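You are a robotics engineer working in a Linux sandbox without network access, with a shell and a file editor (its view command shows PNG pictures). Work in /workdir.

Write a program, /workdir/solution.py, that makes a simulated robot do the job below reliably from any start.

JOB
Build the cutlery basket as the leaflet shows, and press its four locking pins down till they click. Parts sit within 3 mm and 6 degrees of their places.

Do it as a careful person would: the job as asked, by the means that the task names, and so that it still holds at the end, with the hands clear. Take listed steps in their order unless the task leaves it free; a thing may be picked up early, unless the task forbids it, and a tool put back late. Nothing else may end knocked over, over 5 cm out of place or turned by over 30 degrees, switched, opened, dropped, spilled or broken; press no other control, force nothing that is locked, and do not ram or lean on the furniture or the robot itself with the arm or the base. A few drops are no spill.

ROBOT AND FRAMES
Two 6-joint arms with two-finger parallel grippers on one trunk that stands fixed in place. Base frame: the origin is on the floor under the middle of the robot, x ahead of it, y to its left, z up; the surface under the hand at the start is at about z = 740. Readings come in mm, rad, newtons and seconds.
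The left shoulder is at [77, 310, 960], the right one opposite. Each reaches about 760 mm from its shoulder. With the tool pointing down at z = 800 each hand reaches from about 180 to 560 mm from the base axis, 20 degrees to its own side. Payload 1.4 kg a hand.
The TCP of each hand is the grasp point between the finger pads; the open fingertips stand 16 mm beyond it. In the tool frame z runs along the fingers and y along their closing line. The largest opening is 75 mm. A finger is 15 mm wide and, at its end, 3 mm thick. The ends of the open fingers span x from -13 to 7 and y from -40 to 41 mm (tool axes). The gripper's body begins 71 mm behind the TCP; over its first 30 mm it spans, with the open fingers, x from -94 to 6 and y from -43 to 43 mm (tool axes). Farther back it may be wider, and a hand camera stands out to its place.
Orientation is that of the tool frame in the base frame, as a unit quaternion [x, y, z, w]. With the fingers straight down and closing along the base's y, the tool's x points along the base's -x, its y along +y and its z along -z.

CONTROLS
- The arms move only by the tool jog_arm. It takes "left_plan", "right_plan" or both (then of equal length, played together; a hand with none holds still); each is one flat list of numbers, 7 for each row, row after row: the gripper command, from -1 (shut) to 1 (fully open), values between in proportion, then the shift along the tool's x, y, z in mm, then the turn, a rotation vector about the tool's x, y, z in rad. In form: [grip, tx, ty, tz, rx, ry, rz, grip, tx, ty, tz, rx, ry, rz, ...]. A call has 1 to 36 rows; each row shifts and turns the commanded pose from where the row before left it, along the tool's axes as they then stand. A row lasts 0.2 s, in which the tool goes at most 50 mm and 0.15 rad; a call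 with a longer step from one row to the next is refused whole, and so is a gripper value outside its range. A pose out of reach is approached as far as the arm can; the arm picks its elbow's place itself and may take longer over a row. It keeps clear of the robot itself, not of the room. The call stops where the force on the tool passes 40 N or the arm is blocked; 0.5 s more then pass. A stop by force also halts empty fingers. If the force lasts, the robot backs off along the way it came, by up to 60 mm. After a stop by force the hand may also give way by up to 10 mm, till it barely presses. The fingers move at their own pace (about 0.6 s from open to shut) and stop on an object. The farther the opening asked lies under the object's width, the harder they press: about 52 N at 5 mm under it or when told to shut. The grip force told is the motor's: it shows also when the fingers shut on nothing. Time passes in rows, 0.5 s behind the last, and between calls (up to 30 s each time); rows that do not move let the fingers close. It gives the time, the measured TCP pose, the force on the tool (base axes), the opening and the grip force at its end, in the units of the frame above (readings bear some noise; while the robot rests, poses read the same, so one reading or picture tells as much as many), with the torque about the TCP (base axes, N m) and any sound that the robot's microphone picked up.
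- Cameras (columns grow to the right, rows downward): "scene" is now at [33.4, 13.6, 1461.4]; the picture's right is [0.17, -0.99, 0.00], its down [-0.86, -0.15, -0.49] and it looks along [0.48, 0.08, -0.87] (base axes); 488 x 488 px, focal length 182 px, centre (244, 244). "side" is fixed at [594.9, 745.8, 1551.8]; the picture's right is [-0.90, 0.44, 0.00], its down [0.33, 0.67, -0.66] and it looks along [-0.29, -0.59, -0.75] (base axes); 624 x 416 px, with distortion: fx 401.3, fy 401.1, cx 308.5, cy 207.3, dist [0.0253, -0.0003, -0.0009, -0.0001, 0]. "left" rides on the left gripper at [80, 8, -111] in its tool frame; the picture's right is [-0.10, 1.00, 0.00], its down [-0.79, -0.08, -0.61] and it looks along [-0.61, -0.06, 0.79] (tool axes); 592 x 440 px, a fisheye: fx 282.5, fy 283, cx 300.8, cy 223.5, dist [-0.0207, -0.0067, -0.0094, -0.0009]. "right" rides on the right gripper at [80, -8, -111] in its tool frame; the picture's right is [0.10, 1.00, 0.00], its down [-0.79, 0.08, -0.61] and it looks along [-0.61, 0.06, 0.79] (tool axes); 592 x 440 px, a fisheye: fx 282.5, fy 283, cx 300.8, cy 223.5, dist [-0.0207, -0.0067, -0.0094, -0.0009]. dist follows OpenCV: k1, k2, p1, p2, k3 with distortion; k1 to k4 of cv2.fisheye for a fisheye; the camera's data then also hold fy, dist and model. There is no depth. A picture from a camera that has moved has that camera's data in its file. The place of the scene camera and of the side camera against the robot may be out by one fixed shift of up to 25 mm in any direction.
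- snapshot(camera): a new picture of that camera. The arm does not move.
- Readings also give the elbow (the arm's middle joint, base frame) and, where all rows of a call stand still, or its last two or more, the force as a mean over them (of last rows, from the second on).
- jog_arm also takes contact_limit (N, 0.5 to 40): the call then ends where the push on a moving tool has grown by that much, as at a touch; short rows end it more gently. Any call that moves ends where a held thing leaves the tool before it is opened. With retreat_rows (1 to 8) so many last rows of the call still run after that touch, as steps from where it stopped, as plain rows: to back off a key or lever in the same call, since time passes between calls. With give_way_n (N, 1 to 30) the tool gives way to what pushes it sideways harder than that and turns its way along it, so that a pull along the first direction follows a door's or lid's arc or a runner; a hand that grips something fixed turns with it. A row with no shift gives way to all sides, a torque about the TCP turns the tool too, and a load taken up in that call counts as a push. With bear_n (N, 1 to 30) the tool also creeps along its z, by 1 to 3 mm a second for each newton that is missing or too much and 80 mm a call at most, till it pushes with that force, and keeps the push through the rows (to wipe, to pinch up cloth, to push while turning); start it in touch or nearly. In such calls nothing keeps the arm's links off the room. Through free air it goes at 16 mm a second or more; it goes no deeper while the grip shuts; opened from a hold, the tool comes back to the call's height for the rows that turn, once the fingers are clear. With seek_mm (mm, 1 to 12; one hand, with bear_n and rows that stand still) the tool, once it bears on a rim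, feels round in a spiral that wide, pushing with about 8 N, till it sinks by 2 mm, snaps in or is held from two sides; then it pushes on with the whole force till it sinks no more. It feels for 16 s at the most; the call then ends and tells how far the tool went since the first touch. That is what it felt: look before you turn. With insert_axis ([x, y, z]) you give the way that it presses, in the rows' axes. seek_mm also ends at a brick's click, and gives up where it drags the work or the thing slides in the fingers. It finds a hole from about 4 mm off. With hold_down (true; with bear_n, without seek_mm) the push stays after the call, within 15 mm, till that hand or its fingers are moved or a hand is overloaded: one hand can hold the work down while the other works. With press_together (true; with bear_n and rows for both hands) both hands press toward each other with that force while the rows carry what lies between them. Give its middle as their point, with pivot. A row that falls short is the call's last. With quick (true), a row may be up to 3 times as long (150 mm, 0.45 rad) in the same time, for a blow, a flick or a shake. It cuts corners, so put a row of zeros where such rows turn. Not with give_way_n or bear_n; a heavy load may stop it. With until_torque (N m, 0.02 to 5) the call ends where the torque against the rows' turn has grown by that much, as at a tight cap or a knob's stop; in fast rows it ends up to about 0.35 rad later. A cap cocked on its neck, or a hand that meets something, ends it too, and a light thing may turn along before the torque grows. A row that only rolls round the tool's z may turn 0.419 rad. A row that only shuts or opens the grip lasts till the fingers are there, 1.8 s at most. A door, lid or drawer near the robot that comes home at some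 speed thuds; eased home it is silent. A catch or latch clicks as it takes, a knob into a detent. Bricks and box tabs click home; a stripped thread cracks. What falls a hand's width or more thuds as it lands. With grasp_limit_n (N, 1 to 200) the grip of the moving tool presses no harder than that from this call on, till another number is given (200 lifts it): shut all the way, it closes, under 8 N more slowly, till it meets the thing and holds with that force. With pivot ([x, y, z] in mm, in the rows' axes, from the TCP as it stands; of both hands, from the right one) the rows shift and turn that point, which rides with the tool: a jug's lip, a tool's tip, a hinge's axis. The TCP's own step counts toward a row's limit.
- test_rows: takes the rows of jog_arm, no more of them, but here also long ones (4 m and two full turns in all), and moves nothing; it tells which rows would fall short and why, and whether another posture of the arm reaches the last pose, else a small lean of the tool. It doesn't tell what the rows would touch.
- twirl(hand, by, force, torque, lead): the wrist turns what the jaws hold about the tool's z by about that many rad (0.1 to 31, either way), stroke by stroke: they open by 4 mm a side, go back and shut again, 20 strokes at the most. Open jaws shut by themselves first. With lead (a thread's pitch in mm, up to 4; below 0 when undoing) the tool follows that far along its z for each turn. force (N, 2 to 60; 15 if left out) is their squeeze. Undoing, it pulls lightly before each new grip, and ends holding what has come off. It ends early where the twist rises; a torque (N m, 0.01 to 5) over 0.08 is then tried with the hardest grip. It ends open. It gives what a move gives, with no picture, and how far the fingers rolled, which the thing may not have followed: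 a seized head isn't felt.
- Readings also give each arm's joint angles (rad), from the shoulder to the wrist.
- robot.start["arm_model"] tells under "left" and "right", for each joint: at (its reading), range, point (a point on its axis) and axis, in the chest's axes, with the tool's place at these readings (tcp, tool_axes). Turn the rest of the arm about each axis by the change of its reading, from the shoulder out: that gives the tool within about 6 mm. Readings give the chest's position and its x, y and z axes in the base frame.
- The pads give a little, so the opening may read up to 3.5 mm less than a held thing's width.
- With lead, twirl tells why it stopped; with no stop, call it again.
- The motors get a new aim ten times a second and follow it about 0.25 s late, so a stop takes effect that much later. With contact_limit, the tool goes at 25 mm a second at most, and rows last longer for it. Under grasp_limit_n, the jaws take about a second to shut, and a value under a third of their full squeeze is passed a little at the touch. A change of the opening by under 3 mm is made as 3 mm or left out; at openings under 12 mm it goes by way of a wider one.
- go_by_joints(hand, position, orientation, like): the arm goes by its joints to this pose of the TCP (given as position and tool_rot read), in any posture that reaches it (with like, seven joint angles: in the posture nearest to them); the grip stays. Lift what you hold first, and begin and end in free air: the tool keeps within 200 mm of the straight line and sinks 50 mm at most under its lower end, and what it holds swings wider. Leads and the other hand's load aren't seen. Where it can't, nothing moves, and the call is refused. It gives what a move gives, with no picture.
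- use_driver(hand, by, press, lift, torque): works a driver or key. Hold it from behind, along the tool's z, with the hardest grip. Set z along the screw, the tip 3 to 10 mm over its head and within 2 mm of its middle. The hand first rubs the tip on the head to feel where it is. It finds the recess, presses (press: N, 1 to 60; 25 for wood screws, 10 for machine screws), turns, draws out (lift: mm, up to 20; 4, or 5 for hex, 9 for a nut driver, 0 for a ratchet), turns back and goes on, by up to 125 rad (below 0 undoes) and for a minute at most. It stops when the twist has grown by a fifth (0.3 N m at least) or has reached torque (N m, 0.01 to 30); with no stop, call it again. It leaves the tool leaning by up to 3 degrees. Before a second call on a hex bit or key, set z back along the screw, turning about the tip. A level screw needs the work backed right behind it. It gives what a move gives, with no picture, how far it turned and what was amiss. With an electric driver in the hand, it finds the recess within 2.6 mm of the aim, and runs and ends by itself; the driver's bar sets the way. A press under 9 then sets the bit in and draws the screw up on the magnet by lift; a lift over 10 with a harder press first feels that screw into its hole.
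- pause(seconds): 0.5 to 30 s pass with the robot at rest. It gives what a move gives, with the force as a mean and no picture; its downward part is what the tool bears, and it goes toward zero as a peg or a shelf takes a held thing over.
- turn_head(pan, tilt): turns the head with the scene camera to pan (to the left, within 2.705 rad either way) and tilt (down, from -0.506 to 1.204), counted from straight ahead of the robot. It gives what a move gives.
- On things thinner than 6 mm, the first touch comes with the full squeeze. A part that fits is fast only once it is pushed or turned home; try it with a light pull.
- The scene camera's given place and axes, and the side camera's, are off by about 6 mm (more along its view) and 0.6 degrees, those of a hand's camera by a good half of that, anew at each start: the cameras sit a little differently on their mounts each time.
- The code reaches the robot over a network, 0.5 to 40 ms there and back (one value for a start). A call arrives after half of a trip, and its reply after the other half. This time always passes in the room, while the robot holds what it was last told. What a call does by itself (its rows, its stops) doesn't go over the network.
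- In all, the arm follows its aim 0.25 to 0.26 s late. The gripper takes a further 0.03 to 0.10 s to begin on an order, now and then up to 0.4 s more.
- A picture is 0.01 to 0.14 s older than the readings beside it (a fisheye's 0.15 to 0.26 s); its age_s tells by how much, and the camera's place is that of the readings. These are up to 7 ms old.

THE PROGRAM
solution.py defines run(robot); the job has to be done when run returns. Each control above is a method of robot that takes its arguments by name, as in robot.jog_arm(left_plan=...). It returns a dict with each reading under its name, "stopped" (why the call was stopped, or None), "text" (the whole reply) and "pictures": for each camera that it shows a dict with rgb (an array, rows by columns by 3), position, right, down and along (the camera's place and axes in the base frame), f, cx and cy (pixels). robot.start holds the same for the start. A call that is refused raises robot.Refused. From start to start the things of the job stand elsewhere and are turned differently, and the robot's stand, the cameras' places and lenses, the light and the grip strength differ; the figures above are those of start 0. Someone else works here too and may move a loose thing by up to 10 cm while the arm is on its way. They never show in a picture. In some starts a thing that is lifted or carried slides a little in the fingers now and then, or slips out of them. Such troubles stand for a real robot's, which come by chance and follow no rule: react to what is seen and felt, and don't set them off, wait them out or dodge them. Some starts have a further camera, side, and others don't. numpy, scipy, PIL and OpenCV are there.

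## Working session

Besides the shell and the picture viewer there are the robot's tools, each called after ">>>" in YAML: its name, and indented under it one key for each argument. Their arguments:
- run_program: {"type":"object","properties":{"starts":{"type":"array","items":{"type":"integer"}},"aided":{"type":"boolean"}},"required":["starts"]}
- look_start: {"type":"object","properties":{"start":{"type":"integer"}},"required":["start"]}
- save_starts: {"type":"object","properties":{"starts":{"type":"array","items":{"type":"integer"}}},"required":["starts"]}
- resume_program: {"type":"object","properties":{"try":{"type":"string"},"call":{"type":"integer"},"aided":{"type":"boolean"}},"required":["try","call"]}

Start 0 reads:
t: 0.0
left_position: [268.6, 450.6, 997.9]
left_tool_rot: [-0.004, 1.0, 0.0, -0.004]
left_contact_force: [0.5, 0.0, 0.1]
left_ft_torque: [-0.02, 0.01, -0.01]
left_opening: 75.0
left_grasp_force: 0.0
left_joint angles: [-0.538, 0.091, 0.0, 1.66, 1.396, 1.574, -0.531]
left_elbow: [98.0, 322.0, 1222.9]
right_position: [312.7, -112.4, 975.2]
right_tool_rot: [-0.004, 1.0, 0.006, 0.0]
right_contact_force: [0.3, -0.2, -0.5]
right_ft_torque: [0.01, 0.02, 0.0]
right_opening: 75.0
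right_grasp_force: 0.0
right_joint angles: [0.56, 0.298, 0.0, 1.499, 1.337, 1.56, 0.552]
right_elbow: [143.0, -248.0, 1212.1]
chest position: [0.2, 0.0, 960.1]
chest axes: [[1.0, -0.0004, 0.0], [0.0004, 1.0, 0.0], [0.0, 0.0, 1.0]]
head pan, tilt: [0.169, 1.065]
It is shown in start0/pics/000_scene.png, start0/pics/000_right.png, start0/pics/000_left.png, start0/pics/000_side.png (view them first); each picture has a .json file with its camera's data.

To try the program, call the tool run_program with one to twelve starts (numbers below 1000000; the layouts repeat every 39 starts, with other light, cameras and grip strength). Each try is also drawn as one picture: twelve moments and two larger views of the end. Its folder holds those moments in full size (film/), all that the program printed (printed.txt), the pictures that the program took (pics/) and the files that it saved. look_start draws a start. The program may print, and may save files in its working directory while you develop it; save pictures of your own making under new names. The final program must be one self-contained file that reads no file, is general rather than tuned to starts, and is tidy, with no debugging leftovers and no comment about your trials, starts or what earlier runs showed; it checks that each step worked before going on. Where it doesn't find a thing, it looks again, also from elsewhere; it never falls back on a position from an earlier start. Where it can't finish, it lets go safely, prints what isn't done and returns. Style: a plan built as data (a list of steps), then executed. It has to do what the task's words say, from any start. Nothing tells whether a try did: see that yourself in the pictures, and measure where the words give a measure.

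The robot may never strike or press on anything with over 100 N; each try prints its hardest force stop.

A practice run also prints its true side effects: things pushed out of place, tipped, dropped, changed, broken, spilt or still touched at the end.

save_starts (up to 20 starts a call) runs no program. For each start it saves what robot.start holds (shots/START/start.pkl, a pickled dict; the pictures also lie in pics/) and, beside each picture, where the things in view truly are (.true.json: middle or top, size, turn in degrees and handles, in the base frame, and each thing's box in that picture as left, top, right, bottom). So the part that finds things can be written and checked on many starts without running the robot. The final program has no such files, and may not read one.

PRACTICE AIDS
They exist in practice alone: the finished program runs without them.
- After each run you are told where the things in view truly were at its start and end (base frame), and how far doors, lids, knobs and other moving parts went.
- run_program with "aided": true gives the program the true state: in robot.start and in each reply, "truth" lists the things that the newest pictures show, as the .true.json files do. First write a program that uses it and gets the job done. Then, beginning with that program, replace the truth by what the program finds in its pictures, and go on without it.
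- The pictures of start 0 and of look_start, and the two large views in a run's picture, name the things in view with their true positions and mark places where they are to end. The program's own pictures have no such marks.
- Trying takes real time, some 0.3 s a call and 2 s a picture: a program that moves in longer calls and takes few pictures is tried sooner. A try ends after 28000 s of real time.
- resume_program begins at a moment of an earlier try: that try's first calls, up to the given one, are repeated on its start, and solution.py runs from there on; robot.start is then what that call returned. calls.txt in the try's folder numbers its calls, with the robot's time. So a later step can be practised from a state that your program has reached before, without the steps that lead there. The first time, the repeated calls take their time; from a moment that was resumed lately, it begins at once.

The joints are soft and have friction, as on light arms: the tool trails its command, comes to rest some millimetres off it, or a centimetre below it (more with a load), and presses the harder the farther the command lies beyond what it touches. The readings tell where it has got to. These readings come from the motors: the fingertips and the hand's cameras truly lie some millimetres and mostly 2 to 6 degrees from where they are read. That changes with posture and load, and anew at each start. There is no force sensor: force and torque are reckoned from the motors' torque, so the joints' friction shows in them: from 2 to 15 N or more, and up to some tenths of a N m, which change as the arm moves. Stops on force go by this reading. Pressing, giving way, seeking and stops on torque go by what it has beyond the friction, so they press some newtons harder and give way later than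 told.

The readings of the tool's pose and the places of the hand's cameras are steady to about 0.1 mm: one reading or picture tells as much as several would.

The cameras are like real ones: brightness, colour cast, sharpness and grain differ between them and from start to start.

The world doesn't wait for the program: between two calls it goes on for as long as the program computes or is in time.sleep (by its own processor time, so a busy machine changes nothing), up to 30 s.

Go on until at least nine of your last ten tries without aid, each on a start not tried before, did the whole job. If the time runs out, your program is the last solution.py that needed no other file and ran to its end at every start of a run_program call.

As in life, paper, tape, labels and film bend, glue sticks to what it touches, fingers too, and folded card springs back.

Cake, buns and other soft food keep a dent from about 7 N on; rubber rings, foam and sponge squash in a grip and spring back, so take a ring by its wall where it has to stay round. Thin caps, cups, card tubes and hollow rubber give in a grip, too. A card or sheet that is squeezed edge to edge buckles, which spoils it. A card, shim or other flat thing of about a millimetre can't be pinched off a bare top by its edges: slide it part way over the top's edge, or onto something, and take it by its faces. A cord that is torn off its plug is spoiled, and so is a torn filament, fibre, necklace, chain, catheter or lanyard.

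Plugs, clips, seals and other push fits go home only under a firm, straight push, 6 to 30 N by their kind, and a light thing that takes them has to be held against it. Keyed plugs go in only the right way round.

```bash
cd /workdir; ls -laR . | head -60; cat start0/pics/*.json; nproc; free -g; python3 -c "import cv2, scipy, numpy; print(cv2.__version__, scipy.__version__, numpy.__version__)"; python3 --version; pip list 2>/dev/null
```

```text
.:
total 16
drwxr-xr-x  4 agent agent 4096 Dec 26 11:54 .
drwxr-xr-x 22 root  root  4096 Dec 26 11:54 ..
drwxr-xr-x  2 agent agent 4096 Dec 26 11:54 pics
drwxr-xr-x  3 agent agent 4096 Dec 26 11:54 start0

./pics:
total 8
drwxr-xr-x 2 agent agent 4096 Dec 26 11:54 .
drwxr-xr-x 4 agent agent 4096 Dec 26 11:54 ..

./start0:
total 12
drwxr-xr-x 3 agent agent 4096 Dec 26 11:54 .
drwxr-xr-x 4 agent agent 4096 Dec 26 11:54 ..
drwxr-xr-x 2 agent agent 4096 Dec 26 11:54 pics

./start0/pics:
total 1572
drwxr-xr-x 2 agent agent   4096 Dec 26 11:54 .
drwxr-xr-x 3 agent agent   4096 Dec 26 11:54 ..
-rw-r--r-- 1 agent agent    277 Jan  1  1970 000_left.json
-rw-r--r-- 1 agent agent 341027 Jan  1  1970 000_left.png
-rw-r--r-- 1 agent agent    274 Jan  1  1970 000_right.json
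-rw-r--r-- 1 agent agent 410103 Jan  1  1970 000_right.png
-rw-r--r-- 1 agent agent    194 Jan  1  1970 000_scene.json
-rw-r--r-- 1 agent agent 388253 Jan  1  1970 000_scene.png
-rw-r--r-- 1 agent agent    275 Jan  1  1970 000_side.json
-rw-r--r-- 1 agent agent 436664 Jan  1  1970 000_side.png
{"position": [188.7, 457.6, 1109.7], "right": [0.0913, 0.9959, -0.0018], "down": [0.7911, -0.0715, 0.6075], "along": [0.6048, -0.0569, -0.7943], "f": 282.5, "cx": 300.8, "cy": 223.5, "fy": 283.0, "dist": [-0.0207, -0.0067, -0.0094, -0.0009], "model": "fisheye", "age_s": 0.227}{"position": [232.2, -122.3, 1086.3], "right": [-0.105, 0.9944, 0.0111], "down": [0.786, 0.0762, 0.6135], "along": [0.6092, 0.0732, -0.7896], "f": 282.5, "cx": 300.8, "cy": 223.5, "fy": 283.0, "dist": [-0.0207, -0.0067, -0.0094, -0.0009], "model": "fisheye", "age_s": 0.253}{"position": [33.4, 13.6, 1461.4], "right": [0.1687, -0.9857, 0.0], "down": [-0.8619, -0.1476, -0.4851], "along": [0.4782, 0.0819, -0.8744], "f": 182.5, "cx": 244.0, "cy": 244.0, "age_s": 0.112}{"position": [594.9, 745.8, 1551.8], "right": [-0.8967, 0.4427, 0.0], "down": [0.3318, 0.6721, -0.6619], "along": [-0.293, -0.5936, -0.7496], "f": 401.3, "cx": 308.5, "cy": 207.3, "fy": 401.1, "dist": [0.0253, -0.0003, -0.0009, -0.0001, 0], "model": "radial", "age_s": 0.088}2
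               total        used        free      shared  buff/cache   available
Mem:               3           0           3           0           0           3
Swap:              0           0           0
4.12.0 1.16.1 2.3.5
Python 3.13.15
```

View /workdir/start0/pics/000_scene.png

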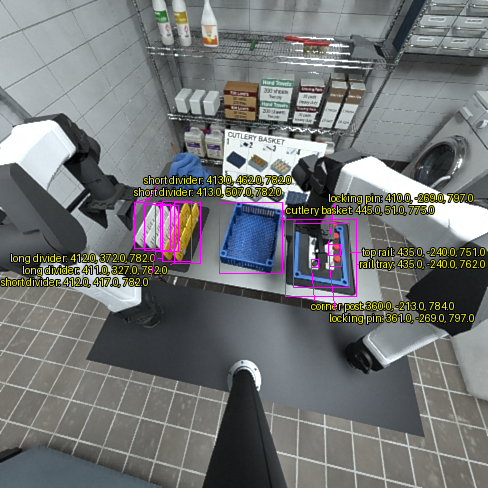

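View /workdir/start0/pics/000_right.png

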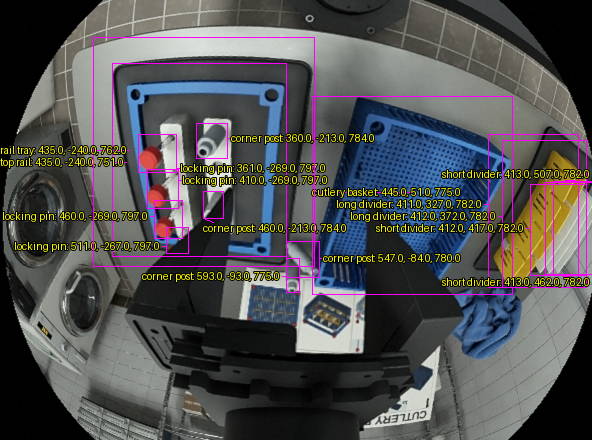

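View /workdir/start0/pics/000_left.png

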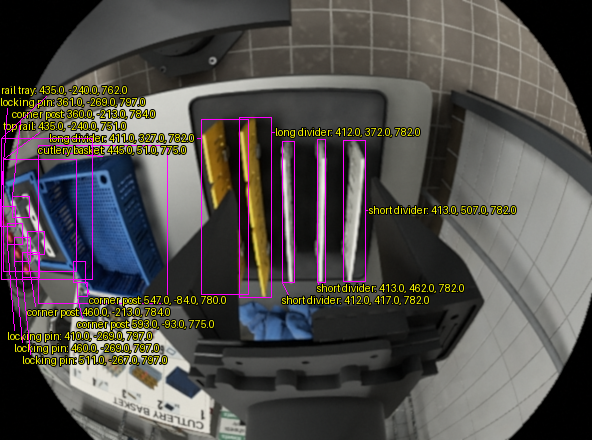

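View /workdir/start0/pics/000_side.png

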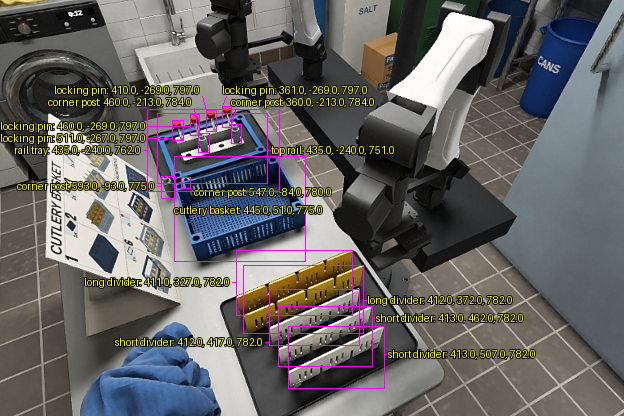

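>>> save_starts:
  starts: [0,1,2,3,4,5,6,7,8,9,10,11,12,13,14,15,16,17,18,19]

```text
shots/0: start.pkl, pics/000_scene.true.json, pics/000_right.true.json, pics/000_left.true.json, pics/000_side.true.json
shots/1: start.pkl, pics/000_scene.true.json, pics/000_right.true.json, pics/000_left.true.json, pics/000_side.true.json
shots/2: start.pkl, pics/000_scene.true.json, pics/000_right.true.json, pics/000_left.true.json, pics/000_side.true.json
shots/3: start.pkl, pics/000_scene.true.json, pics/000_right.true.json, pics/000_left.true.json, pics/000_side.true.json
shots/4: start.pkl, pics/000_scene.true.json, pics/000_right.true.json, pics/000_left.true.json, pics/000_side.true.json
shots/5: start.pkl, pics/000_scene.true.json, pics/000_right.true.json, pics/000_left.true.json, pics/000_side.true.json
shots/6: start.pkl, pics/000_scene.true.json, pics/000_right.true.json, pics/000_left.true.json, pics/000_side.true.json
shots/7: start.pkl, pics/000_scene.true.json, pics/000_right.true.json, pics/000_left.true.json, pics/000_side.true.json
shots/8: start.pkl, pics/000_scene.true.json, pics/000_right.true.json, pics/000_left.true.json, pics/000_side.true.json
shots/9: start.pkl, pics/000_scene.true.json, pics/000_right.true.json, pics/000_left.true.json, pics/000_side.true.json
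shots/10: start.pkl, pics/000_scene.true.json, pics/000_right.true.json, pics/000_left.true.json, pics/000_side.true.json
shots/11: start.pkl, pics/000_scene.true.json, pics/000_right.true.json, pics/000_left.true.json, pics/000_side.true.json
shots/12: start.pkl, pics/000_scene.true.json, pics/000_right.true.json, pics/000_left.true.json, pics/000_side.true.json
shots/13: start.pkl, pics/000_scene.true.json, pics/000_right.true.json, pics/000_left.true.json, pics/000_side.true.json
shots/14: start.pkl, pics/000_scene.true.json, pics/000_right.true.json, pics/000_left.true.json, pics/000_side.true.json
shots/15: start.pkl, pics/000_scene.true.json, pics/000_right.true.json, pics/000_left.true.json, pics/000_side.true.json
shots/16: start.pkl, pics/000_scene.true.json, pics/000_right.true.json, pics/000_left.true.json, pics/000_side.true.json
shots/17: start.pkl, pics/000_scene.true.json, pics/000_right.true.json, pics/000_left.true.json, pics/000_side.true.json
shots/18: start.pkl, pics/000_scene.true.json, pics/000_right.true.json, pics/000_left.true.json, pics/000_side.true.json
shots/19: start.pkl, pics/000_scene.true.json, pics/000_right.true.json, pics/000_left.true.json, pics/000_side.true.json
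```

>>> save_starts:
  starts: [20,21,22,23,24,25,26,27,28,29,30,31,32,33,34,35,36,37,38]

```text
shots/20: start.pkl, pics/000_scene.true.json, pics/000_right.true.json, pics/000_left.true.json, pics/000_side.true.json
shots/21: start.pkl, pics/000_scene.true.json, pics/000_right.true.json, pics/000_left.true.json, pics/000_side.true.json
shots/22: start.pkl, pics/000_scene.true.json, pics/000_right.true.json, pics/000_left.true.json, pics/000_side.true.json
shots/23: start.pkl, pics/000_scene.true.json, pics/000_right.true.json, pics/000_left.true.json, pics/000_side.true.json
shots/24: start.pkl, pics/000_scene.true.json, pics/000_right.true.json, pics/000_left.true.json, pics/000_side.true.json
shots/25: start.pkl, pics/000_scene.true.json, pics/000_right.true.json, pics/000_left.true.json, pics/000_side.true.json
shots/26: start.pkl, pics/000_scene.true.json, pics/000_right.true.json, pics/000_left.true.json, pics/000_side.true.json
shots/27: start.pkl, pics/000_scene.true.json, pics/000_right.true.json, pics/000_left.true.json, pics/000_side.true.json
shots/28: start.pkl, pics/000_scene.true.json, pics/000_right.true.json, pics/000_left.true.json, pics/000_side.true.json
shots/29: start.pkl, pics/000_scene.true.json, pics/000_right.true.json, pics/000_left.true.json, pics/000_side.true.json
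shots/30: start.pkl, pics/000_scene.true.json, pics/000_right.true.json, pics/000_left.true.json, pics/000_side.true.json
shots/31: start.pkl, pics/000_scene.true.json, pics/000_right.true.json, pics/000_left.true.json, pics/000_side.true.json
shots/32: start.pkl, pics/000_scene.true.json, pics/000_right.true.json, pics/000_left.true.json, pics/000_side.true.json
shots/33: start.pkl, pics/000_scene.true.json, pics/000_right.true.json, pics/000_left.true.json, pics/000_side.true.json
shots/34: start.pkl, pics/000_scene.true.json, pics/000_right.true.json, pics/000_left.true.json, pics/000_side.true.json
shots/35: start.pkl, pics/000_scene.true.json, pics/000_right.true.json, pics/000_left.true.json, pics/000_side.true.json
shots/36: start.pkl, pics/000_scene.true.json, pics/000_right.true.json, pics/000_left.true.json, pics/000_side.true.json
shots/37: start.pkl, pics/000_scene.true.json, pics/000_right.true.json, pics/000_left.true.json, pics/000_side.true.json
shots/38: start.pkl, pics/000_scene.true.json, pics/000_right.true.json, pics/000_left.true.json, pics/000_side.true.json
```

```bash
cd /workdir; ls shots/0 shots/0/pics; cat shots/0/pics/000_scene.true.json; echo; cat shots/0/pics/000_side.true.json; python3 -c "
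import pickle
s=pickle.load(open('shots/0/start.pkl','rb'))
for k,v in s.items():
    if k=='pictures':
        for c,p in v.items(): print(c,{a:(b if a!='rgb' else b.shape) for a,b in p.items()})
    else: print(k,':',v)
"
```

```text
shots/0:
pics
start.pkl

shots/0/pics:
000_left.json
000_left.png
000_left.true.json
000_right.json
000_right.png
000_right.true.json
000_scene.json
000_scene.png
000_scene.true.json
000_side.json
000_side.png
000_side.true.json
{"time_s": 0.0, "things": [{"name": "cutlery basket", "centre": [445.0, 51.0, 775.0], "size": [280.0, 210.0, 70.0], "yaw": 177.0, "tilt": 0, "foot_top_z": [740.0, 810.0], "box": [219, 202, 282, 273]}, {"name": "long divider", "centre": [412.0, 372.0, 782.0], "size": [266.0, 4.0, 76.0], "yaw": -1.0, "tilt": 0, "foot_top_z": [744.0, 820.0], "box": [162, 201, 191, 261]}, {"name": "long divider", "centre": [411.0, 327.0, 782.0], "size": [266.0, 4.0, 76.0], "yaw": -1.0, "tilt": 0, "foot_top_z": [744.0, 820.0], "box": [174, 202, 200, 263]}, {"name": "short divider", "centre": [413.0, 507.0, 782.0], "size": [196.0, 4.0, 76.0], "yaw": -1.0, "tilt": 0, "foot_top_z": [744.0, 820.0], "box": [134, 202, 160, 248]}, {"name": "short divider", "centre": [413.0, 462.0, 782.0], "size": [196.0, 4.0, 76.0], "yaw": -1.0, "tilt": 0, "foot_top_z": [744.0, 820.0], "box": [144, 204, 170, 250]}, {"name": "short divider", "centre": [412.0, 417.0, 782.0], "size": [196.0, 4.0, 76.0], "yaw": -1.0, "tilt": 0, "foot_top_z": [744.0, 820.0], "box": [155, 205, 178, 251]}, {"name": "top rail", "centre": [435.0, -240.0, 751.0], "size": [280.0, 210.0, 14.0], "yaw": 0.0, "tilt": 0, "foot_top_z": [744.0, 758.0], "box": [293, 223, 349, 287]}, {"name": "corner post", "centre": [360.0, -213.0, 784.0], "size": [23.0, 23.0, 71.0], "yaw": -90.0, "tilt": 0, "foot_top_z":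 [749.0, 820.0], "box": [311, 259, 318, 267]}, {"name": "corner post", "centre": [547.0, -84.0, 780.0], "size": [23.0, 23.0, 71.0], "yaw": 150.0, "tilt": 36, "foot_top_z": [741.0, 818.0]}, {"name": "corner post", "centre": [460.0, -213.0, 784.0], "size": [23.0, 23.0, 71.0], "yaw": -90.0, "tilt": 0, "foot_top_z": [749.0, 820.0]}, {"name": "corner post", "centre": [593.0, -93.0, 775.0], "size": [23.0, 23.0, 71.0], "yaw": -141.0, "tilt": 0, "foot_top_z": [740.0, 811.0]}, {"name": "locking pin", "centre": [361.0, -269.0, 797.0], "size": [24.0, 24.0, 98.0], "yaw": -90.0, "tilt": 2, "foot_top_z": [747.0, 847.0], "box": [329, 255, 341, 266]}, {"name": "locking pin", "centre": [410.0, -269.0, 797.0], "size": [24.0, 24.0, 98.0], "yaw": -90.0, "tilt": 2, "foot_top_z": [748.0, 846.0], "box": [328, 244, 340, 255]}, {"name": "locking pin", "centre": [460.0, -269.0, 797.0], "size": [24.0, 24.0, 98.0], "yaw": -90.0, "tilt": 2, "foot_top_z": [748.0, 846.0]}, {"name": "locking pin", "centre": [511.0, -267.0, 797.0], "size": [24.0, 24.0, 98.0], "yaw": -90.0, "tilt": 2, "foot_top_z": [748.0, 846.0]}, {"name": "rail tray", "centre": [435.0, -240.0, 762.0], "size": [270.0, 340.0, 44.0], "yaw": -90.0, "tilt": 0, "foot_top_z": [740.0, 784.0], "box": [285, 219, 356, 296]}]}
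{"time_s": 0.0, "things": [{"name": "cutlery basket", "centre": [445.0, 51.0, 775.0], "size": [280.0, 210.0, 70.0], "yaw": 177.0, "tilt": 0, "foot_top_z": [740.0, 810.0], "box": [174, 156, 305, 261]}, {"name": "long divider", "centre": [412.0, 372.0, 782.0], "size": [266.0, 4.0, 76.0], "yaw": -1.0, "tilt": 0, "foot_top_z": [744.0, 820.0], "box": [243, 265, 363, 333]}, {"name": "long divider", "centre": [411.0, 327.0, 782.0], "size": [266.0, 4.0, 76.0], "yaw": -1.0, "tilt": 0, "foot_top_z": [744.0, 820.0], "box": [236, 250, 352, 315]}, {"name": "short divider", "centre": [413.0, 507.0, 782.0], "size": [196.0, 4.0, 76.0], "yaw": -1.0, "tilt": 0, "foot_top_z": [744.0, 820.0], "box": [288, 326, 384, 388]}, {"name": "short divider", "centre": [413.0, 462.0, 782.0], "size": [196.0, 4.0, 76.0], "yaw": -1.0, "tilt": 0, "foot_top_z": [744.0, 820.0], "box": [278, 306, 372, 366]}, {"name": "short divider", "centre": [412.0, 417.0, 782.0], "size": [196.0, 4.0, 76.0], "yaw": -1.0, "tilt": 0, "foot_top_z": [744.0, 820.0], "box": [269, 289, 359, 345]}, {"name": "top rail", "centre": [435.0, -240.0, 751.0], "size": [280.0, 210.0, 14.0], "yaw": 0.0, "tilt": 0, "foot_top_z": [744.0, 758.0], "box": [157, 113, 267, 183]}, {"name": "corner post", "centre": [360.0, -213.0, 784.0], "size": [23.0, 23.0, 71.0], "yaw": -90.0, "tilt": 0, "foot_top_z": [749.0, 820.0], "box": [231, 124, 241, 143]}, {"name": "corner post", "centre": [547.0, -84.0, 780.0], "size": [23.0, 23.0, 71.0], "yaw": 150.0, "tilt": 36, "foot_top_z": [741.0, 818.0], "box": [181, 177, 190, 188]}, {"name": "corner post", "centre": [460.0, -213.0, 784.0], "size": [23.0, 23.0, 71.0], "yaw": -90.0, "tilt": 0, "foot_top_z": [749.0, 820.0], "box": [198, 133, 209, 152]}, {"name": "corner post", "centre": [593.0, -93.0, 775.0], "size": [23.0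, 23.0, 71.0], "yaw": -141.0, "tilt": 0, "foot_top_z": [740.0, 811.0], "box": [161, 176, 175, 198]}, {"name": "locking pin", "centre": [361.0, -269.0, 797.0], "size": [24.0, 24.0, 98.0], "yaw": -90.0, "tilt": 2, "foot_top_z": [747.0, 847.0], "box": [222, 106, 231, 127]}, {"name": "locking pin", "centre": [410.0, -269.0, 797.0], "size": [24.0, 24.0, 98.0], "yaw": -90.0, "tilt": 2, "foot_top_z": [748.0, 846.0], "box": [206, 110, 216, 131]}, {"name": "locking pin", "centre": [460.0, -269.0, 797.0], "size": [24.0, 24.0, 98.0], "yaw": -90.0, "tilt": 2, "foot_top_z": [748.0, 846.0], "box": [190, 114, 199, 135]}, {"name": "locking pin", "centre": [511.0, -267.0, 797.0], "size": [24.0, 24.0, 98.0], "yaw": -90.0, "tilt": 2, "foot_top_z": [748.0, 846.0], "box": [172, 120, 183, 140]}, {"name": "rail tray", "centre": [435.0, -240.0, 762.0], "size": [270.0, 340.0, 44.0], "yaw": -90.0, "tilt": 0, "foot_top_z": [740.0, 784.0], "box": [147, 109, 279, 191]}]}stopped : None
text : t: 0.0
left_position: [268.6, 450.6, 997.9]
left_tool_rot: [-0.004, 1.0, 0.0, -0.004]
left_contact_force: [0.5, 0.0, 0.1]
left_ft_torque: [-0.02, 0.01, -0.01]
left_opening: 75.0
left_grasp_force: 0.0
left_joint angles: [-0.538, 0.091, 0.0, 1.66, 1.396, 1.574, -0.531]
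left_elbow: [98.0, 322.0, 1222.9]
right_position: [312.7, -112.4, 975.2]
right_tool_rot: [-0.004, 1.0, 0.006, 0.0]
right_contact_force: [0.3, -0.2, -0.5]
right_ft_torque: [0.01, 0.02, 0.0]
right_opening: 75.0
right_grasp_force: 0.0
right_joint angles: [0.56, 0.298, 0.0, 1.499, 1.337, 1.56, 0.552]
right_elbow: [143.0, -248.0, 1212.1]
chest position: [0.2, 0.0, 960.1]
chest axes: [[1.0, -0.0004, 0.0], [0.0004, 1.0, 0.0], [0.0, 0.0, 1.0]]
head pan, tilt: [0.169, 1.065]
t : 0.0
left_position : [268.6, 450.6, 997.9]
left_tool_rot : [-0.004, 1.0, 0.0, -0.004]
left_contact_force : [0.5, 0.0, 0.1]
left_ft_torque : [-0.02, 0.01, -0.01]
left_opening : 75.0
left_grasp_force : 0.0
left_joint angles : [-0.538, 0.091, 0.0, 1.66, 1.396, 1.574, -0.531]
left_elbow : [98.0, 322.0, 1222.9]
right_position : [312.7, -112.4, 975.2]
right_tool_rot : [-0.004, 1.0, 0.006, 0.0]
right_contact_force : [0.3, -0.2, -0.5]
right_ft_torque : [0.01, 0.02, 0.0]
right_opening : 75.0
right_grasp_force : 0.0
right_joint angles : [0.56, 0.298, 0.0, 1.499, 1.337, 1.56, 0.552]
right_elbow : [143.0, -248.0, 1212.1]
chest position : [0.2, 0.0, 960.1]
chest axes : [[1.0, -0.0004, 0.0], [0.0004, 1.0, 0.0], [0.0, 0.0, 1.0]]
head pan, tilt : [0.169, 1.065]
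scene {'position': array([  33.4,   13.6, 1461.4]), 'right': array([ 0.1687, -0.9857,  0.    ]), 'down': array([-0.8619, -0.1476, -0.4851]), 'along': array([ 0.4782,  0.0819, -0.8744]), 'f': 182.5, 'cx': 244.0, 'cy': 244.0, 'age_s': 0.112, 'rgb': (488, 488, 3)}
right {'position': array([ 232.2, -122.3, 1086.3]), 'right': array([-0.105 ,  0.9944,  0.0111]), 'down': array([0.786 , 0.0762, 0.6135]), 'along': array([ 0.6092,  0.0732, -0.7896]), 'f': 282.5, 'cx': 300.8, 'cy': 223.5, 'fy': 283.0, 'dist': array([-0.0207, -0.0067, -0.0094, -0.0009]), 'model': 'fisheye', 'age_s': 0.253, 'rgb': (440, 592, 3)}
left {'position': array([ 188.7,  457.6, 1109.7]), 'right': array([ 0.0913,  0.9959, -0.0018]), 'down': array([ 0.7911, -0.0715,  0.6075]), 'along': array([ 0.6048, -0.0569, -0.7943]), 'f': 282.5, 'cx': 300.8, 'cy': 223.5, 'fy': 283.0, 'dist': array([-0.0207, -0.0067, -0.0094, -0.0009]), 'model': 'fisheye', 'age_s': 0.227, 'rgb': (440, 592, 3)}
side {'position': array([ 594.9,  745.8, 1551.8]), 'right': array([-0.8967,  0.4427,  0.    ]), 'down': array([ 0.3318,  0.6721, -0.6619]), 'along': array([-0.293 , -0.5936, -0.7496]), 'f': 401.3, 'cx': 308.5, 'cy': 207.3, 'fy': 401.1, 'dist': array([ 0.0253, -0.0003, -0.0009, -0.0001,  0.    ]), 'model': 'radial', 'age_s': 0.088, 'rgb': (416, 624, 3)}
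arm_model : {'left': {'at': [-0.53739, 0.09076, 0.0, 1.66016, 1.39679, 1.57394, -0.53041], 'range': [[-2.58309, 3.01942], [-1.53589, 2.05949], [0.0, 0.0], [0.03491, 3.05433], [-1.53589, 1.53589], [0.03491, 3.10669], [-2.05949, 2.05949]], 'point': [[60.0, 300.0, -40.9], [77.2, 310.2, 0.0], [77.2, 310.2, 0.0], [97.8, 322.5, 262.9], [314.0, 451.4, 278.0], [347.6, 471.4, 203.8], [313.4, 451.1, 168.7]], 'axis': [[0.0, 0.0, -1.0], [-0.5119, 0.859, 0.0], [0.0, 0.0, 0.0], [-0.5119, 0.859, 0.0], [-0.5119, 0.859, 0.0], [0.859, 0.5119, -0.0062], [0.0069, 0.0005, 1.0]], 'slides': [False, False, False, False, False, False, False], 'tcp': [268.5, 450.8, 38.0], 'tool_axes': [[-1.0, -0.007, 0.0069], [-0.007, 1.0, -0.0005], [-0.0069, -0.0005, -1.0]]}, 'right': {'at': [0.56008, 0.29863, 0.0, 1.49976, 1.33727, 1.5605, 0.55135], 'range': [[-2.58309, 3.01942], [-1.53589, 2.05949], [0.0, 0.0], [0.03491, 3.05433], [-1.53589, 1.53589], [0.03491, 3.10669], [-2.05949, 2.05949]], 'point': [[60.0, -300.0, -40.9], [76.9, -289.4, 0.0], [76.9, -289.4, 0.0], [142.7, -248.1, 252.3], [356.4, -114.1, 255.5], [390.3, -92.9, 181.7], [356.8, -113.5, 146.2]], 'axis': [[0.0, 0.0, 1.0], [-0.5313, 0.8472, 0.0], [0.0, 0.0, 0.0], [-0.5313, 0.8472, 0.0], [-0.5313, 0.8472, 0.0], [-0.8472, -0.5313, -0.006], [-0.0003, 0.0119, -0.9999]], 'slides': [False, False, False, False, False, False, False], 'tcp': [312.8, -112.3, 15.2], 'tool_axes': [[-1.0, -0.0088, 0.0002], [-0.0088, 0.9999, 0.0119], [-0.0003, 0.0119, -0.9999]]}}
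```

```bash
cd /workdir; cat > tr.py <<'E'
import json,glob,sys
for s in range(39):
    th={}
    for f in glob.glob(f'shots/{s}/pics/*.true.json'):
        for t in json.load(open(f))['things']:
            th[(t['name'],tuple(t['centre']))]=t
    print('---',s, [f.split('_')[-1][:-4] for f in glob.glob(f'shots/{s}/pics/*.png')])
    for k in sorted(th):
        t=th[k]; print('  ',t['name'],t['centre'],t['size'],t['yaw'],t['tilt'],t['foot_top_z'], {a:b for a,b in t.items() if a not in('name','centre','size','yaw','tilt','foot_top_z','box')} or '')
E
python3 tr.py | head -130
```

```text
--- 0 ['scene', 'left', 'right', 'side']
   corner post [360.0, -213.0, 784.0] [23.0, 23.0, 71.0] -90.0 0 [749.0, 820.0] 
   corner post [460.0, -213.0, 784.0] [23.0, 23.0, 71.0] -90.0 0 [749.0, 820.0] 
   corner post [547.0, -84.0, 780.0] [23.0, 23.0, 71.0] 150.0 36 [741.0, 818.0] 
   corner post [593.0, -93.0, 775.0] [23.0, 23.0, 71.0] -141.0 0 [740.0, 811.0] 
   cutlery basket [445.0, 51.0, 775.0] [280.0, 210.0, 70.0] 177.0 0 [740.0, 810.0] 
   locking pin [361.0, -269.0, 797.0] [24.0, 24.0, 98.0] -90.0 2 [747.0, 847.0] 
   locking pin [410.0, -269.0, 797.0] [24.0, 24.0, 98.0] -90.0 2 [748.0, 846.0] 
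   locking pin [460.0, -269.0, 797.0] [24.0, 24.0, 98.0] -90.0 2 [748.0, 846.0] 
   locking pin [511.0, -267.0, 797.0] [24.0, 24.0, 98.0] -90.0 2 [748.0, 846.0] 
   long divider [411.0, 327.0, 782.0] [266.0, 4.0, 76.0] -1.0 0 [744.0, 820.0] 
   long divider [412.0, 372.0, 782.0] [266.0, 4.0, 76.0] -1.0 0 [744.0, 820.0] 
   rail tray [435.0, -240.0, 762.0] [270.0, 340.0, 44.0] -90.0 0 [740.0, 784.0] 
   short divider [412.0, 417.0, 782.0] [196.0, 4.0, 76.0] -1.0 0 [744.0, 820.0] 
   short divider [413.0, 462.0, 782.0] [196.0, 4.0, 76.0] -1.0 0 [744.0, 820.0] 
   short divider [413.0, 507.0, 782.0] [196.0, 4.0, 76.0] -1.0 0 [744.0, 820.0] 
   top rail [435.0, -240.0, 751.0] [280.0, 210.0, 14.0] 0.0 0 [744.0, 758.0] 
--- 1 ['scene', 'left', 'right', 'side']
   corner post [360.0, -313.0, 784.0] [23.0, 23.0, 71.0] -90.0 0 [749.0, 820.0] 
   corner post [410.0, -313.0, 784.0] [23.0, 23.0, 71.0] -90.0 0 [749.0, 820.0] 
   corner post [460.0, -313.0, 784.0] [23.0, 23.0, 71.0] -90.0 0 [749.0, 820.0] 
   corner post [517.0, -261.0, 765.0] [23.0, 23.0, 71.0] 45.0 116 [736.0, 794.0] 
   cutlery basket [491.0, -43.0, 775.0] [280.0, 210.0, 70.0] 170.0 0 [740.0, 810.0] 
   divider tray [455.0, 253.0, 752.0] [270.0, 340.0, 24.0] -93.0 0 [740.0, 764.0] 
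   locking pin [360.0, -369.0, 797.0] [24.0, 24.0, 98.0] -90.0 2 [747.0, 847.0] 
   locking pin [410.0, -369.0, 797.0] [24.0, 24.0, 98.0] -90.0 2 [748.0, 846.0] 
   locking pin [460.0, -369.0, 797.0] [24.0, 24.0, 98.0] -90.0 2 [748.0, 846.0] 
   locking pin [511.0, -367.0, 797.0] [24.0, 24.0, 98.0] -90.0 2 [748.0, 846.0] 
   long divider [450.0, 163.0, 782.0] [266.0, 4.0, 76.0] -3.0 0 [744.0, 820.0] 
   long divider [453.0, 208.0, 782.0] [266.0, 4.0, 76.0] -3.0 0 [744.0, 820.0] 
   short divider [455.0, 253.0, 782.0] [196.0, 4.0, 76.0] -3.0 0 [744.0, 820.0] 
   short divider [458.0, 298.0, 782.0] [196.0, 4.0, 76.0] -3.0 0 [744.0, 820.0] 
   short divider [461.0, 343.0, 782.0] [196.0, 4.0, 76.0] -3.0 0 [744.0, 820.0] 
   top rail [435.0, -340.0, 751.0] [280.0, 210.0, 14.0] 0.0 0 [744.0, 758.0] 
--- 2 ['scene', 'left', 'right', 'side']
   corner post [261.0, -253.0, 784.0] [23.0, 23.0, 71.0] -95.0 0 [749.0, 820.0] 
   corner post [360.0, -261.0, 784.0] [23.0, 23.0, 71.0] -95.0 0 [749.0, 820.0] 
   corner post [461.0, -252.0, 771.0] [23.0, 23.0, 71.0] -39.0 126 [738.0, 805.0] 
   corner post [466.0, -147.0, 775.0] [23.0, 23.0, 71.0] 107.0 0 [740.0, 811.0] 
   cutlery basket [359.0, 27.0, 775.0] [280.0, 210.0, 70.0] -168.0 0 [740.0, 810.0] 
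   locking pin [257.0, -308.0, 797.0] [24.0, 24.0, 98.0] -95.0 2 [747.0, 847.0] 
   locking pin [306.0, -312.0, 797.0] [24.0, 24.0, 98.0] -95.0 2 [748.0, 846.0] 
   locking pin [356.0, -316.0, 797.0] [24.0, 24.0, 98.0] -95.0 2 [748.0, 846.0] 
   locking pin [407.0, -319.0, 797.0] [24.0, 24.0, 98.0] -95.0 2 [748.0, 846.0] 
   long divider [334.0, 268.0, 782.0] [266.0, 4.0, 76.0] -1.0 0 [744.0, 820.0] 
   long divider [335.0, 313.0, 782.0] [266.0, 4.0, 76.0] -1.0 0 [744.0, 820.0] 
   rail tray [333.0, -286.0, 762.0] [270.0, 340.0, 44.0] -95.0 0 [740.0, 784.0] 
   short divider [336.0, 357.0, 782.0] [196.0, 4.0, 76.0] -1.0 0 [744.0, 820.0] 
   short divider [337.0, 402.0, 782.0] [196.0, 4.0, 76.0] -1.0 0 [744.0, 820.0] 
   short divider [337.0, 447.0, 782.0] [196.0, 4.0, 76.0] -1.0 0 [744.0, 820.0] 
   top rail [333.0, -286.0, 751.0] [280.0, 210.0, 14.0] -5.0 0 [744.0, 758.0] 
--- 3 ['scene', 'left', 'right', 'side']
   corner post [404.0, -365.0, 784.0] [23.0, 23.0, 71.0] -95.0 0 [749.0, 820.0] 
   corner post [446.0, -243.0, 782.0] [23.0, 23.0, 71.0] -71.0 25 [744.0, 821.0] 
   corner post [504.0, -373.0, 784.0] [23.0, 23.0, 71.0] -95.0 0 [749.0, 820.0] 
   corner post [553.0, -377.0, 784.0] [23.0, 23.0, 71.0] -95.0 0 [749.0, 820.0] 
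   cutlery basket [537.0, -112.0, 775.0] [280.0, 210.0, 70.0] 3.0 0 [740.0, 810.0] 
   divider tray [475.0, 231.0, 752.0] [270.0, 340.0, 24.0] -90.0 0 [740.0, 764.0] 
   locking pin [400.0, -420.0, 797.0] [24.0, 24.0, 98.0] -95.0 2 [747.0, 847.0] 
   locking pin [450.0, -424.0, 797.0] [24.0, 24.0, 98.0] -95.0 2 [748.0, 846.0] 
   locking pin [499.0, -428.0, 797.0] [24.0, 24.0, 98.0] -95.0 2 [748.0, 846.0] 
   locking pin [551.0, -431.0, 797.0] [24.0, 24.0, 98.0] -95.0 2 [748.0, 846.0] 
   long divider [475.0, 141.0, 782.0] [266.0, 4.0, 76.0] 0.0 0 [744.0, 820.0] 
   long divider [475.0, 186.0, 782.0] [266.0, 4.0, 76.0] 0.0 0 [744.0, 820.0] 
   short divider [475.0, 231.0, 782.0] [196.0, 4.0, 76.0] 0.0 0 [744.0, 820.0] 
   short divider [475.0, 276.0, 782.0] [196.0, 4.0, 76.0] 0.0 0 [744.0, 820.0] 
   short divider [475.0, 321.0, 782.0] [196.0, 4.0, 76.0] 0.0 0 [744.0, 820.0] 
   top rail [476.0, -398.0, 751.0] [280.0, 210.0, 14.0] -5.0 0 [744.0, 758.0] 
--- 4 ['scene', 'left', 'right', 'side']
   corner post [364.0, -226.0, 784.0] [23.0, 23.0, 71.0] -85.0 0 [749.0, 820.0] 
   corner post [366.0, -88.0, 751.0] [23.0, 23.0, 71.0] -39.0 90 [740.0, 763.0] 
   corner post [555.0, -64.0, 751.0] [23.0, 23.0, 71.0] 0.0 90 [736.0, 766.0] 
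   corner post [586.0, -58.0, 751.0] [23.0, 23.0, 71.0] 172.0 90 [736.0, 766.0] 
   cutlery basket [386.0, 82.0, 775.0] [280.0, 210.0, 70.0] -175.0 0 [740.0, 810.0] 
   divider tray [437.0, 369.0, 752.0] [270.0, 340.0, 24.0] -92.0 0 [740.0, 764.0] 
   locking pin [369.0, -281.0, 797.0] [24.0, 24.0, 98.0] -85.0 2 [747.0, 847.0] 
   locking pin [419.0, -277.0, 797.0] [24.0, 24.0, 98.0] -85.0 2 [748.0, 846.0] 
   locking pin [468.0, -273.0, 797.0] [24.0, 24.0, 98.0] -85.0 2 [748.0, 846.0] 
   locking pin [519.0, -267.0, 797.0] [24.0, 24.0, 98.0] -85.0 2 [748.0, 846.0] 
   long divider [434.0, 279.0, 782.0] [266.0, 4.0, 76.0] -2.0 0 [744.0, 820.0] 
   long divider [436.0, 324.0, 782.0] [266.0, 4.0, 76.0] -2.0 0 [744.0, 820.0] 
   short divider [437.0, 369.0, 782.0] [196.0, 4.0, 76.0] -2.0 0 [744.0, 820.0] 
   short divider [439.0, 414.0, 782.0] [196.0, 4.0, 76.0] -2.0 0 [744.0, 820.0] 
   short divider [440.0, 459.0, 782.0] [196.0, 4.0, 76.0] -2.0 0 [744.0, 820.0] 
   top rail [441.0, -246.0, 751.0] [280.0, 210.0, 14.0] 5.0 0 [744.0, 758.0] 
--- 5 ['scene', 'left', 'right', 'side']
   corner post [260.0, -263.0, 784.0] [23.0, 23.0, 71.0] -90.0 0 [749.0, 820.0] 
   corner post [307.0, -367.0, 764.0] [23.0, 23.0, 71.0] 45.0 114 [736.0, 792.0] 
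   corner post [361.0, -124.0, 751.0] [23.0, 23.0, 71.0] -47.0 90 [736.0, 766.0] 
   corner post [491.0, -145.0, 775.0] [23.0, 23.0, 71.0] 111.0 0 [740.0, 811.0] 
   cutlery basket [358.0, 14.0, 775.0] [280.0, 210.0, 70.0] -171.0 0 [740.0, 810.0] 
   divider tray [345.0, 322.0, 752.0] [270.0, 340.0, 24.0] -82.0 0 [740.0, 764.0] 
   locking pin [261.0, -319.0, 797.0] [24.0, 24.0, 98.0] -90.0 2 [747.0, 847.0] 
   locking pin [310.0, -319.0, 797.0] [24.0, 24.0, 98.0] -90.0 2 [748.0, 846.0] 
   locking pin [360.0, -319.0, 797.0] [24.0, 24.0, 98.0] -90.0 2 [748.0, 846.0] 
   locking pin [411.0, -317.0, 797.0] [24.0, 24.0, 98.0] -90.0 2 [748.0, 846.0] 
   long divider [351.0, 277.0, 782.0] [266.0, 4.0, 76.0] 8.0 0 [744.0, 820.0] 
   long divider [358.0, 233.0, 782.0] [266.0, 4.0, 76.0] 8.0 0 [744.0, 820.0] 
   short divider [332.0, 411.0, 782.0] [196.0, 4.0, 76.0] 8.0 0 [744.0, 820.0] 
   short divider [339.0, 367.0, 782.0] [196.0, 4.0, 76.0] 8.0 0 [744.0, 820.0] 
   short divider [345.0, 322.0, 782.0] [196.0, 4.0, 76.0] 8.0 0 [744.0, 820.0] 
   top rail [335.0, -290.0, 751.0] [280.0, 210.0, 14.0] 0.0 0 [744.0, 758.0] 
--- 6 ['scene', 'left', 'right', 'side']
   corner post [273.0, -248.0, 786.0] [23.0, 23.0, 71.0] -111.0 0 [751.0, 822.0] 
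   corner post [365.0, -329.0, 784.0] [23.0, 23.0, 71.0] -91.0 0 [749.0, 820.0] 
   corner post [550.0, -196.0, 775.0] [23.0, 23.0, 71.0] 74.0 0 [740.0, 811.0] 
   corner post [643.0, -243.0, 766.0] [23.0, 23.0, 71.0] 104.0 52 [733.0, 800.0] 
   cutlery basket [466.0, -46.0, 775.0] [280.0, 210.0, 70.0] 4.0 0 [740.0, 810.0] 
   locking pin [365.0, -385.0, 797.0] [24.0, 24.0, 98.0] -91.0 2 [747.0, 847.0] 
   locking pin [415.0, -386.0, 797.0] [24.0, 24.0, 98.0] -91.0 2 [748.0, 846.0] 
   locking pin [464.0, -387.0, 797.0] [24.0, 24.0, 98.0] -91.0 2 [748.0, 846.0] 
   locking pin [516.0, -386.0, 797.0] [24.0, 24.0, 98.0] -91.0 2 [748.0, 846.0] 
   long divider [440.0, 185.0, 782.0] [266.0, 4.0, 76.0] -4.0 0 [744.0, 820.0] 
   long divider [443.0, 230.0, 782.0] [266.0, 4.0, 76.0] -4.0 0 [744.0, 820.0] 
   rail tray [440.0, -358.0, 762.0] [270.0, 340.0, 44.0] -91.0 0 [740.0, 784.0] 
   short divider [446.0, 275.0, 782.0] [196.0, 4.0, 76.0] -4.0 0 [744.0, 820.0] 
   short divider [450.0, 319.0, 782.0] [196.0, 4.0, 76.0] -4.0 0 [744.0, 820.0] 
   short divider [453.0, 364.0, 782.0] [196.0, 4.0, 76.0] -4.0 0 [744.0, 820.0] 
   top rail [440.0, -358.0, 751.0] [280.0, 210.0, 14.0] -1.0 0 [744.0, 758.0] 
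--- 7 ['scene', 'left', 'right', 'side']
   corner post [417.0, -257.0, 784.0] [23.0, 23.0, 71.0] -94.0 0 [749.0, 820.0] 
   corner post [518.0, -212.0, 765.0] [23.0, 23.0, 71.0] 5.0 116 [736.0, 794.0] 
   corner post [566.0, -268.0, 784.0] [23.0, 23.0, 71.0] -94.0 0 [749.0, 820.0] 
   corner post [580.0, -125.0, 751.0] [23.0, 23.0, 71.0] 176.0 90 [736.0, 766.0] 
   cutlery basket [509.0, 66.0, 775.0] [280.0, 210.0, 70.0] -88.0 0 [740.0, 810.0] 
   divider tray [469.0, 385.0, 752.0] [270.0, 340.0, 24.0] -93.0 0 [740.0, 764.0] 
   locking pin [413.0, -313.0, 797.0] [24.0, 24.0, 98.0] -94.0 2 [747.0, 847.0] 
   locking pin [463.0, -316.0, 797.0] [24.0, 24.0, 98.0] -94.0 2 [748.0, 846.0] 
   locking pin [513.0, -320.0, 797.0] [24.0, 24.0, 98.0] -94.0 2 [748.0, 846.0] 
   locking pin [564.0, -322.0, 797.0] [24.0, 24.0, 98.0] -94.0 2 [748.0, 846.0] Traceback (most recent call last):
  File "/workdir/tr.py", line 9, in <module>
    t=th[k]; print('  ',t['name'],t['centre'],t['size'],t['yaw'],t['tilt'],t['foot_top_z'], {a:b for a,b in t.items() if a not in('name','centre','size','yaw','tilt','foot_top_z','box')} or '')
             ~~~~~^^^^^^^^^^^^^^^^^^^^^^^^^^^^^^^^^^^^^^^^^^^^^^^^^^^^^^^^^^^^^^^^^^^^^^^^^^^^^^^^^^^^^^^^^^^^^^^^^^^^^^^^^^^^^^^^^^^^^^^^^^^^^^^^^^^^^^^^^^^^^^^^^^^^^^^^^^^^^^^^^^^^^^^^^^^^^^^
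BrokenPipeError: [Errno 32] Broken pipe
```

```bash
cd /workdir; python3 -c "
import cv2,numpy as np
for k in range(2):
    ims=[cv2.imread(f'shots/{s}/pics/000_side.png') for s in range(k*9,k*9+9)]
    cv2.imwrite(f'pics/side{k}.png',np.vstack([np.hstack(ims[i*3:i*3+3]) for i in range(3)]))
ims=[cv2.imread(f'shots/{s}/pics/000_scene.png') for s in range(12)]
print([i.shape for i in ims])
cv2.imwrite(f'pics/scene.png',np.vstack([np.hstack(ims[i*4:i*4+4]) for i in range(3)]))
"
```

```text
[(488, 488, 3), (488, 488, 3), (488, 488, 3), (488, 488, 3), (488, 488, 3), (488, 488, 3), (488, 488, 3), (488, 488, 3), (488, 488, 3), (488, 488, 3), (488, 488, 3), (488, 488, 3)]
```

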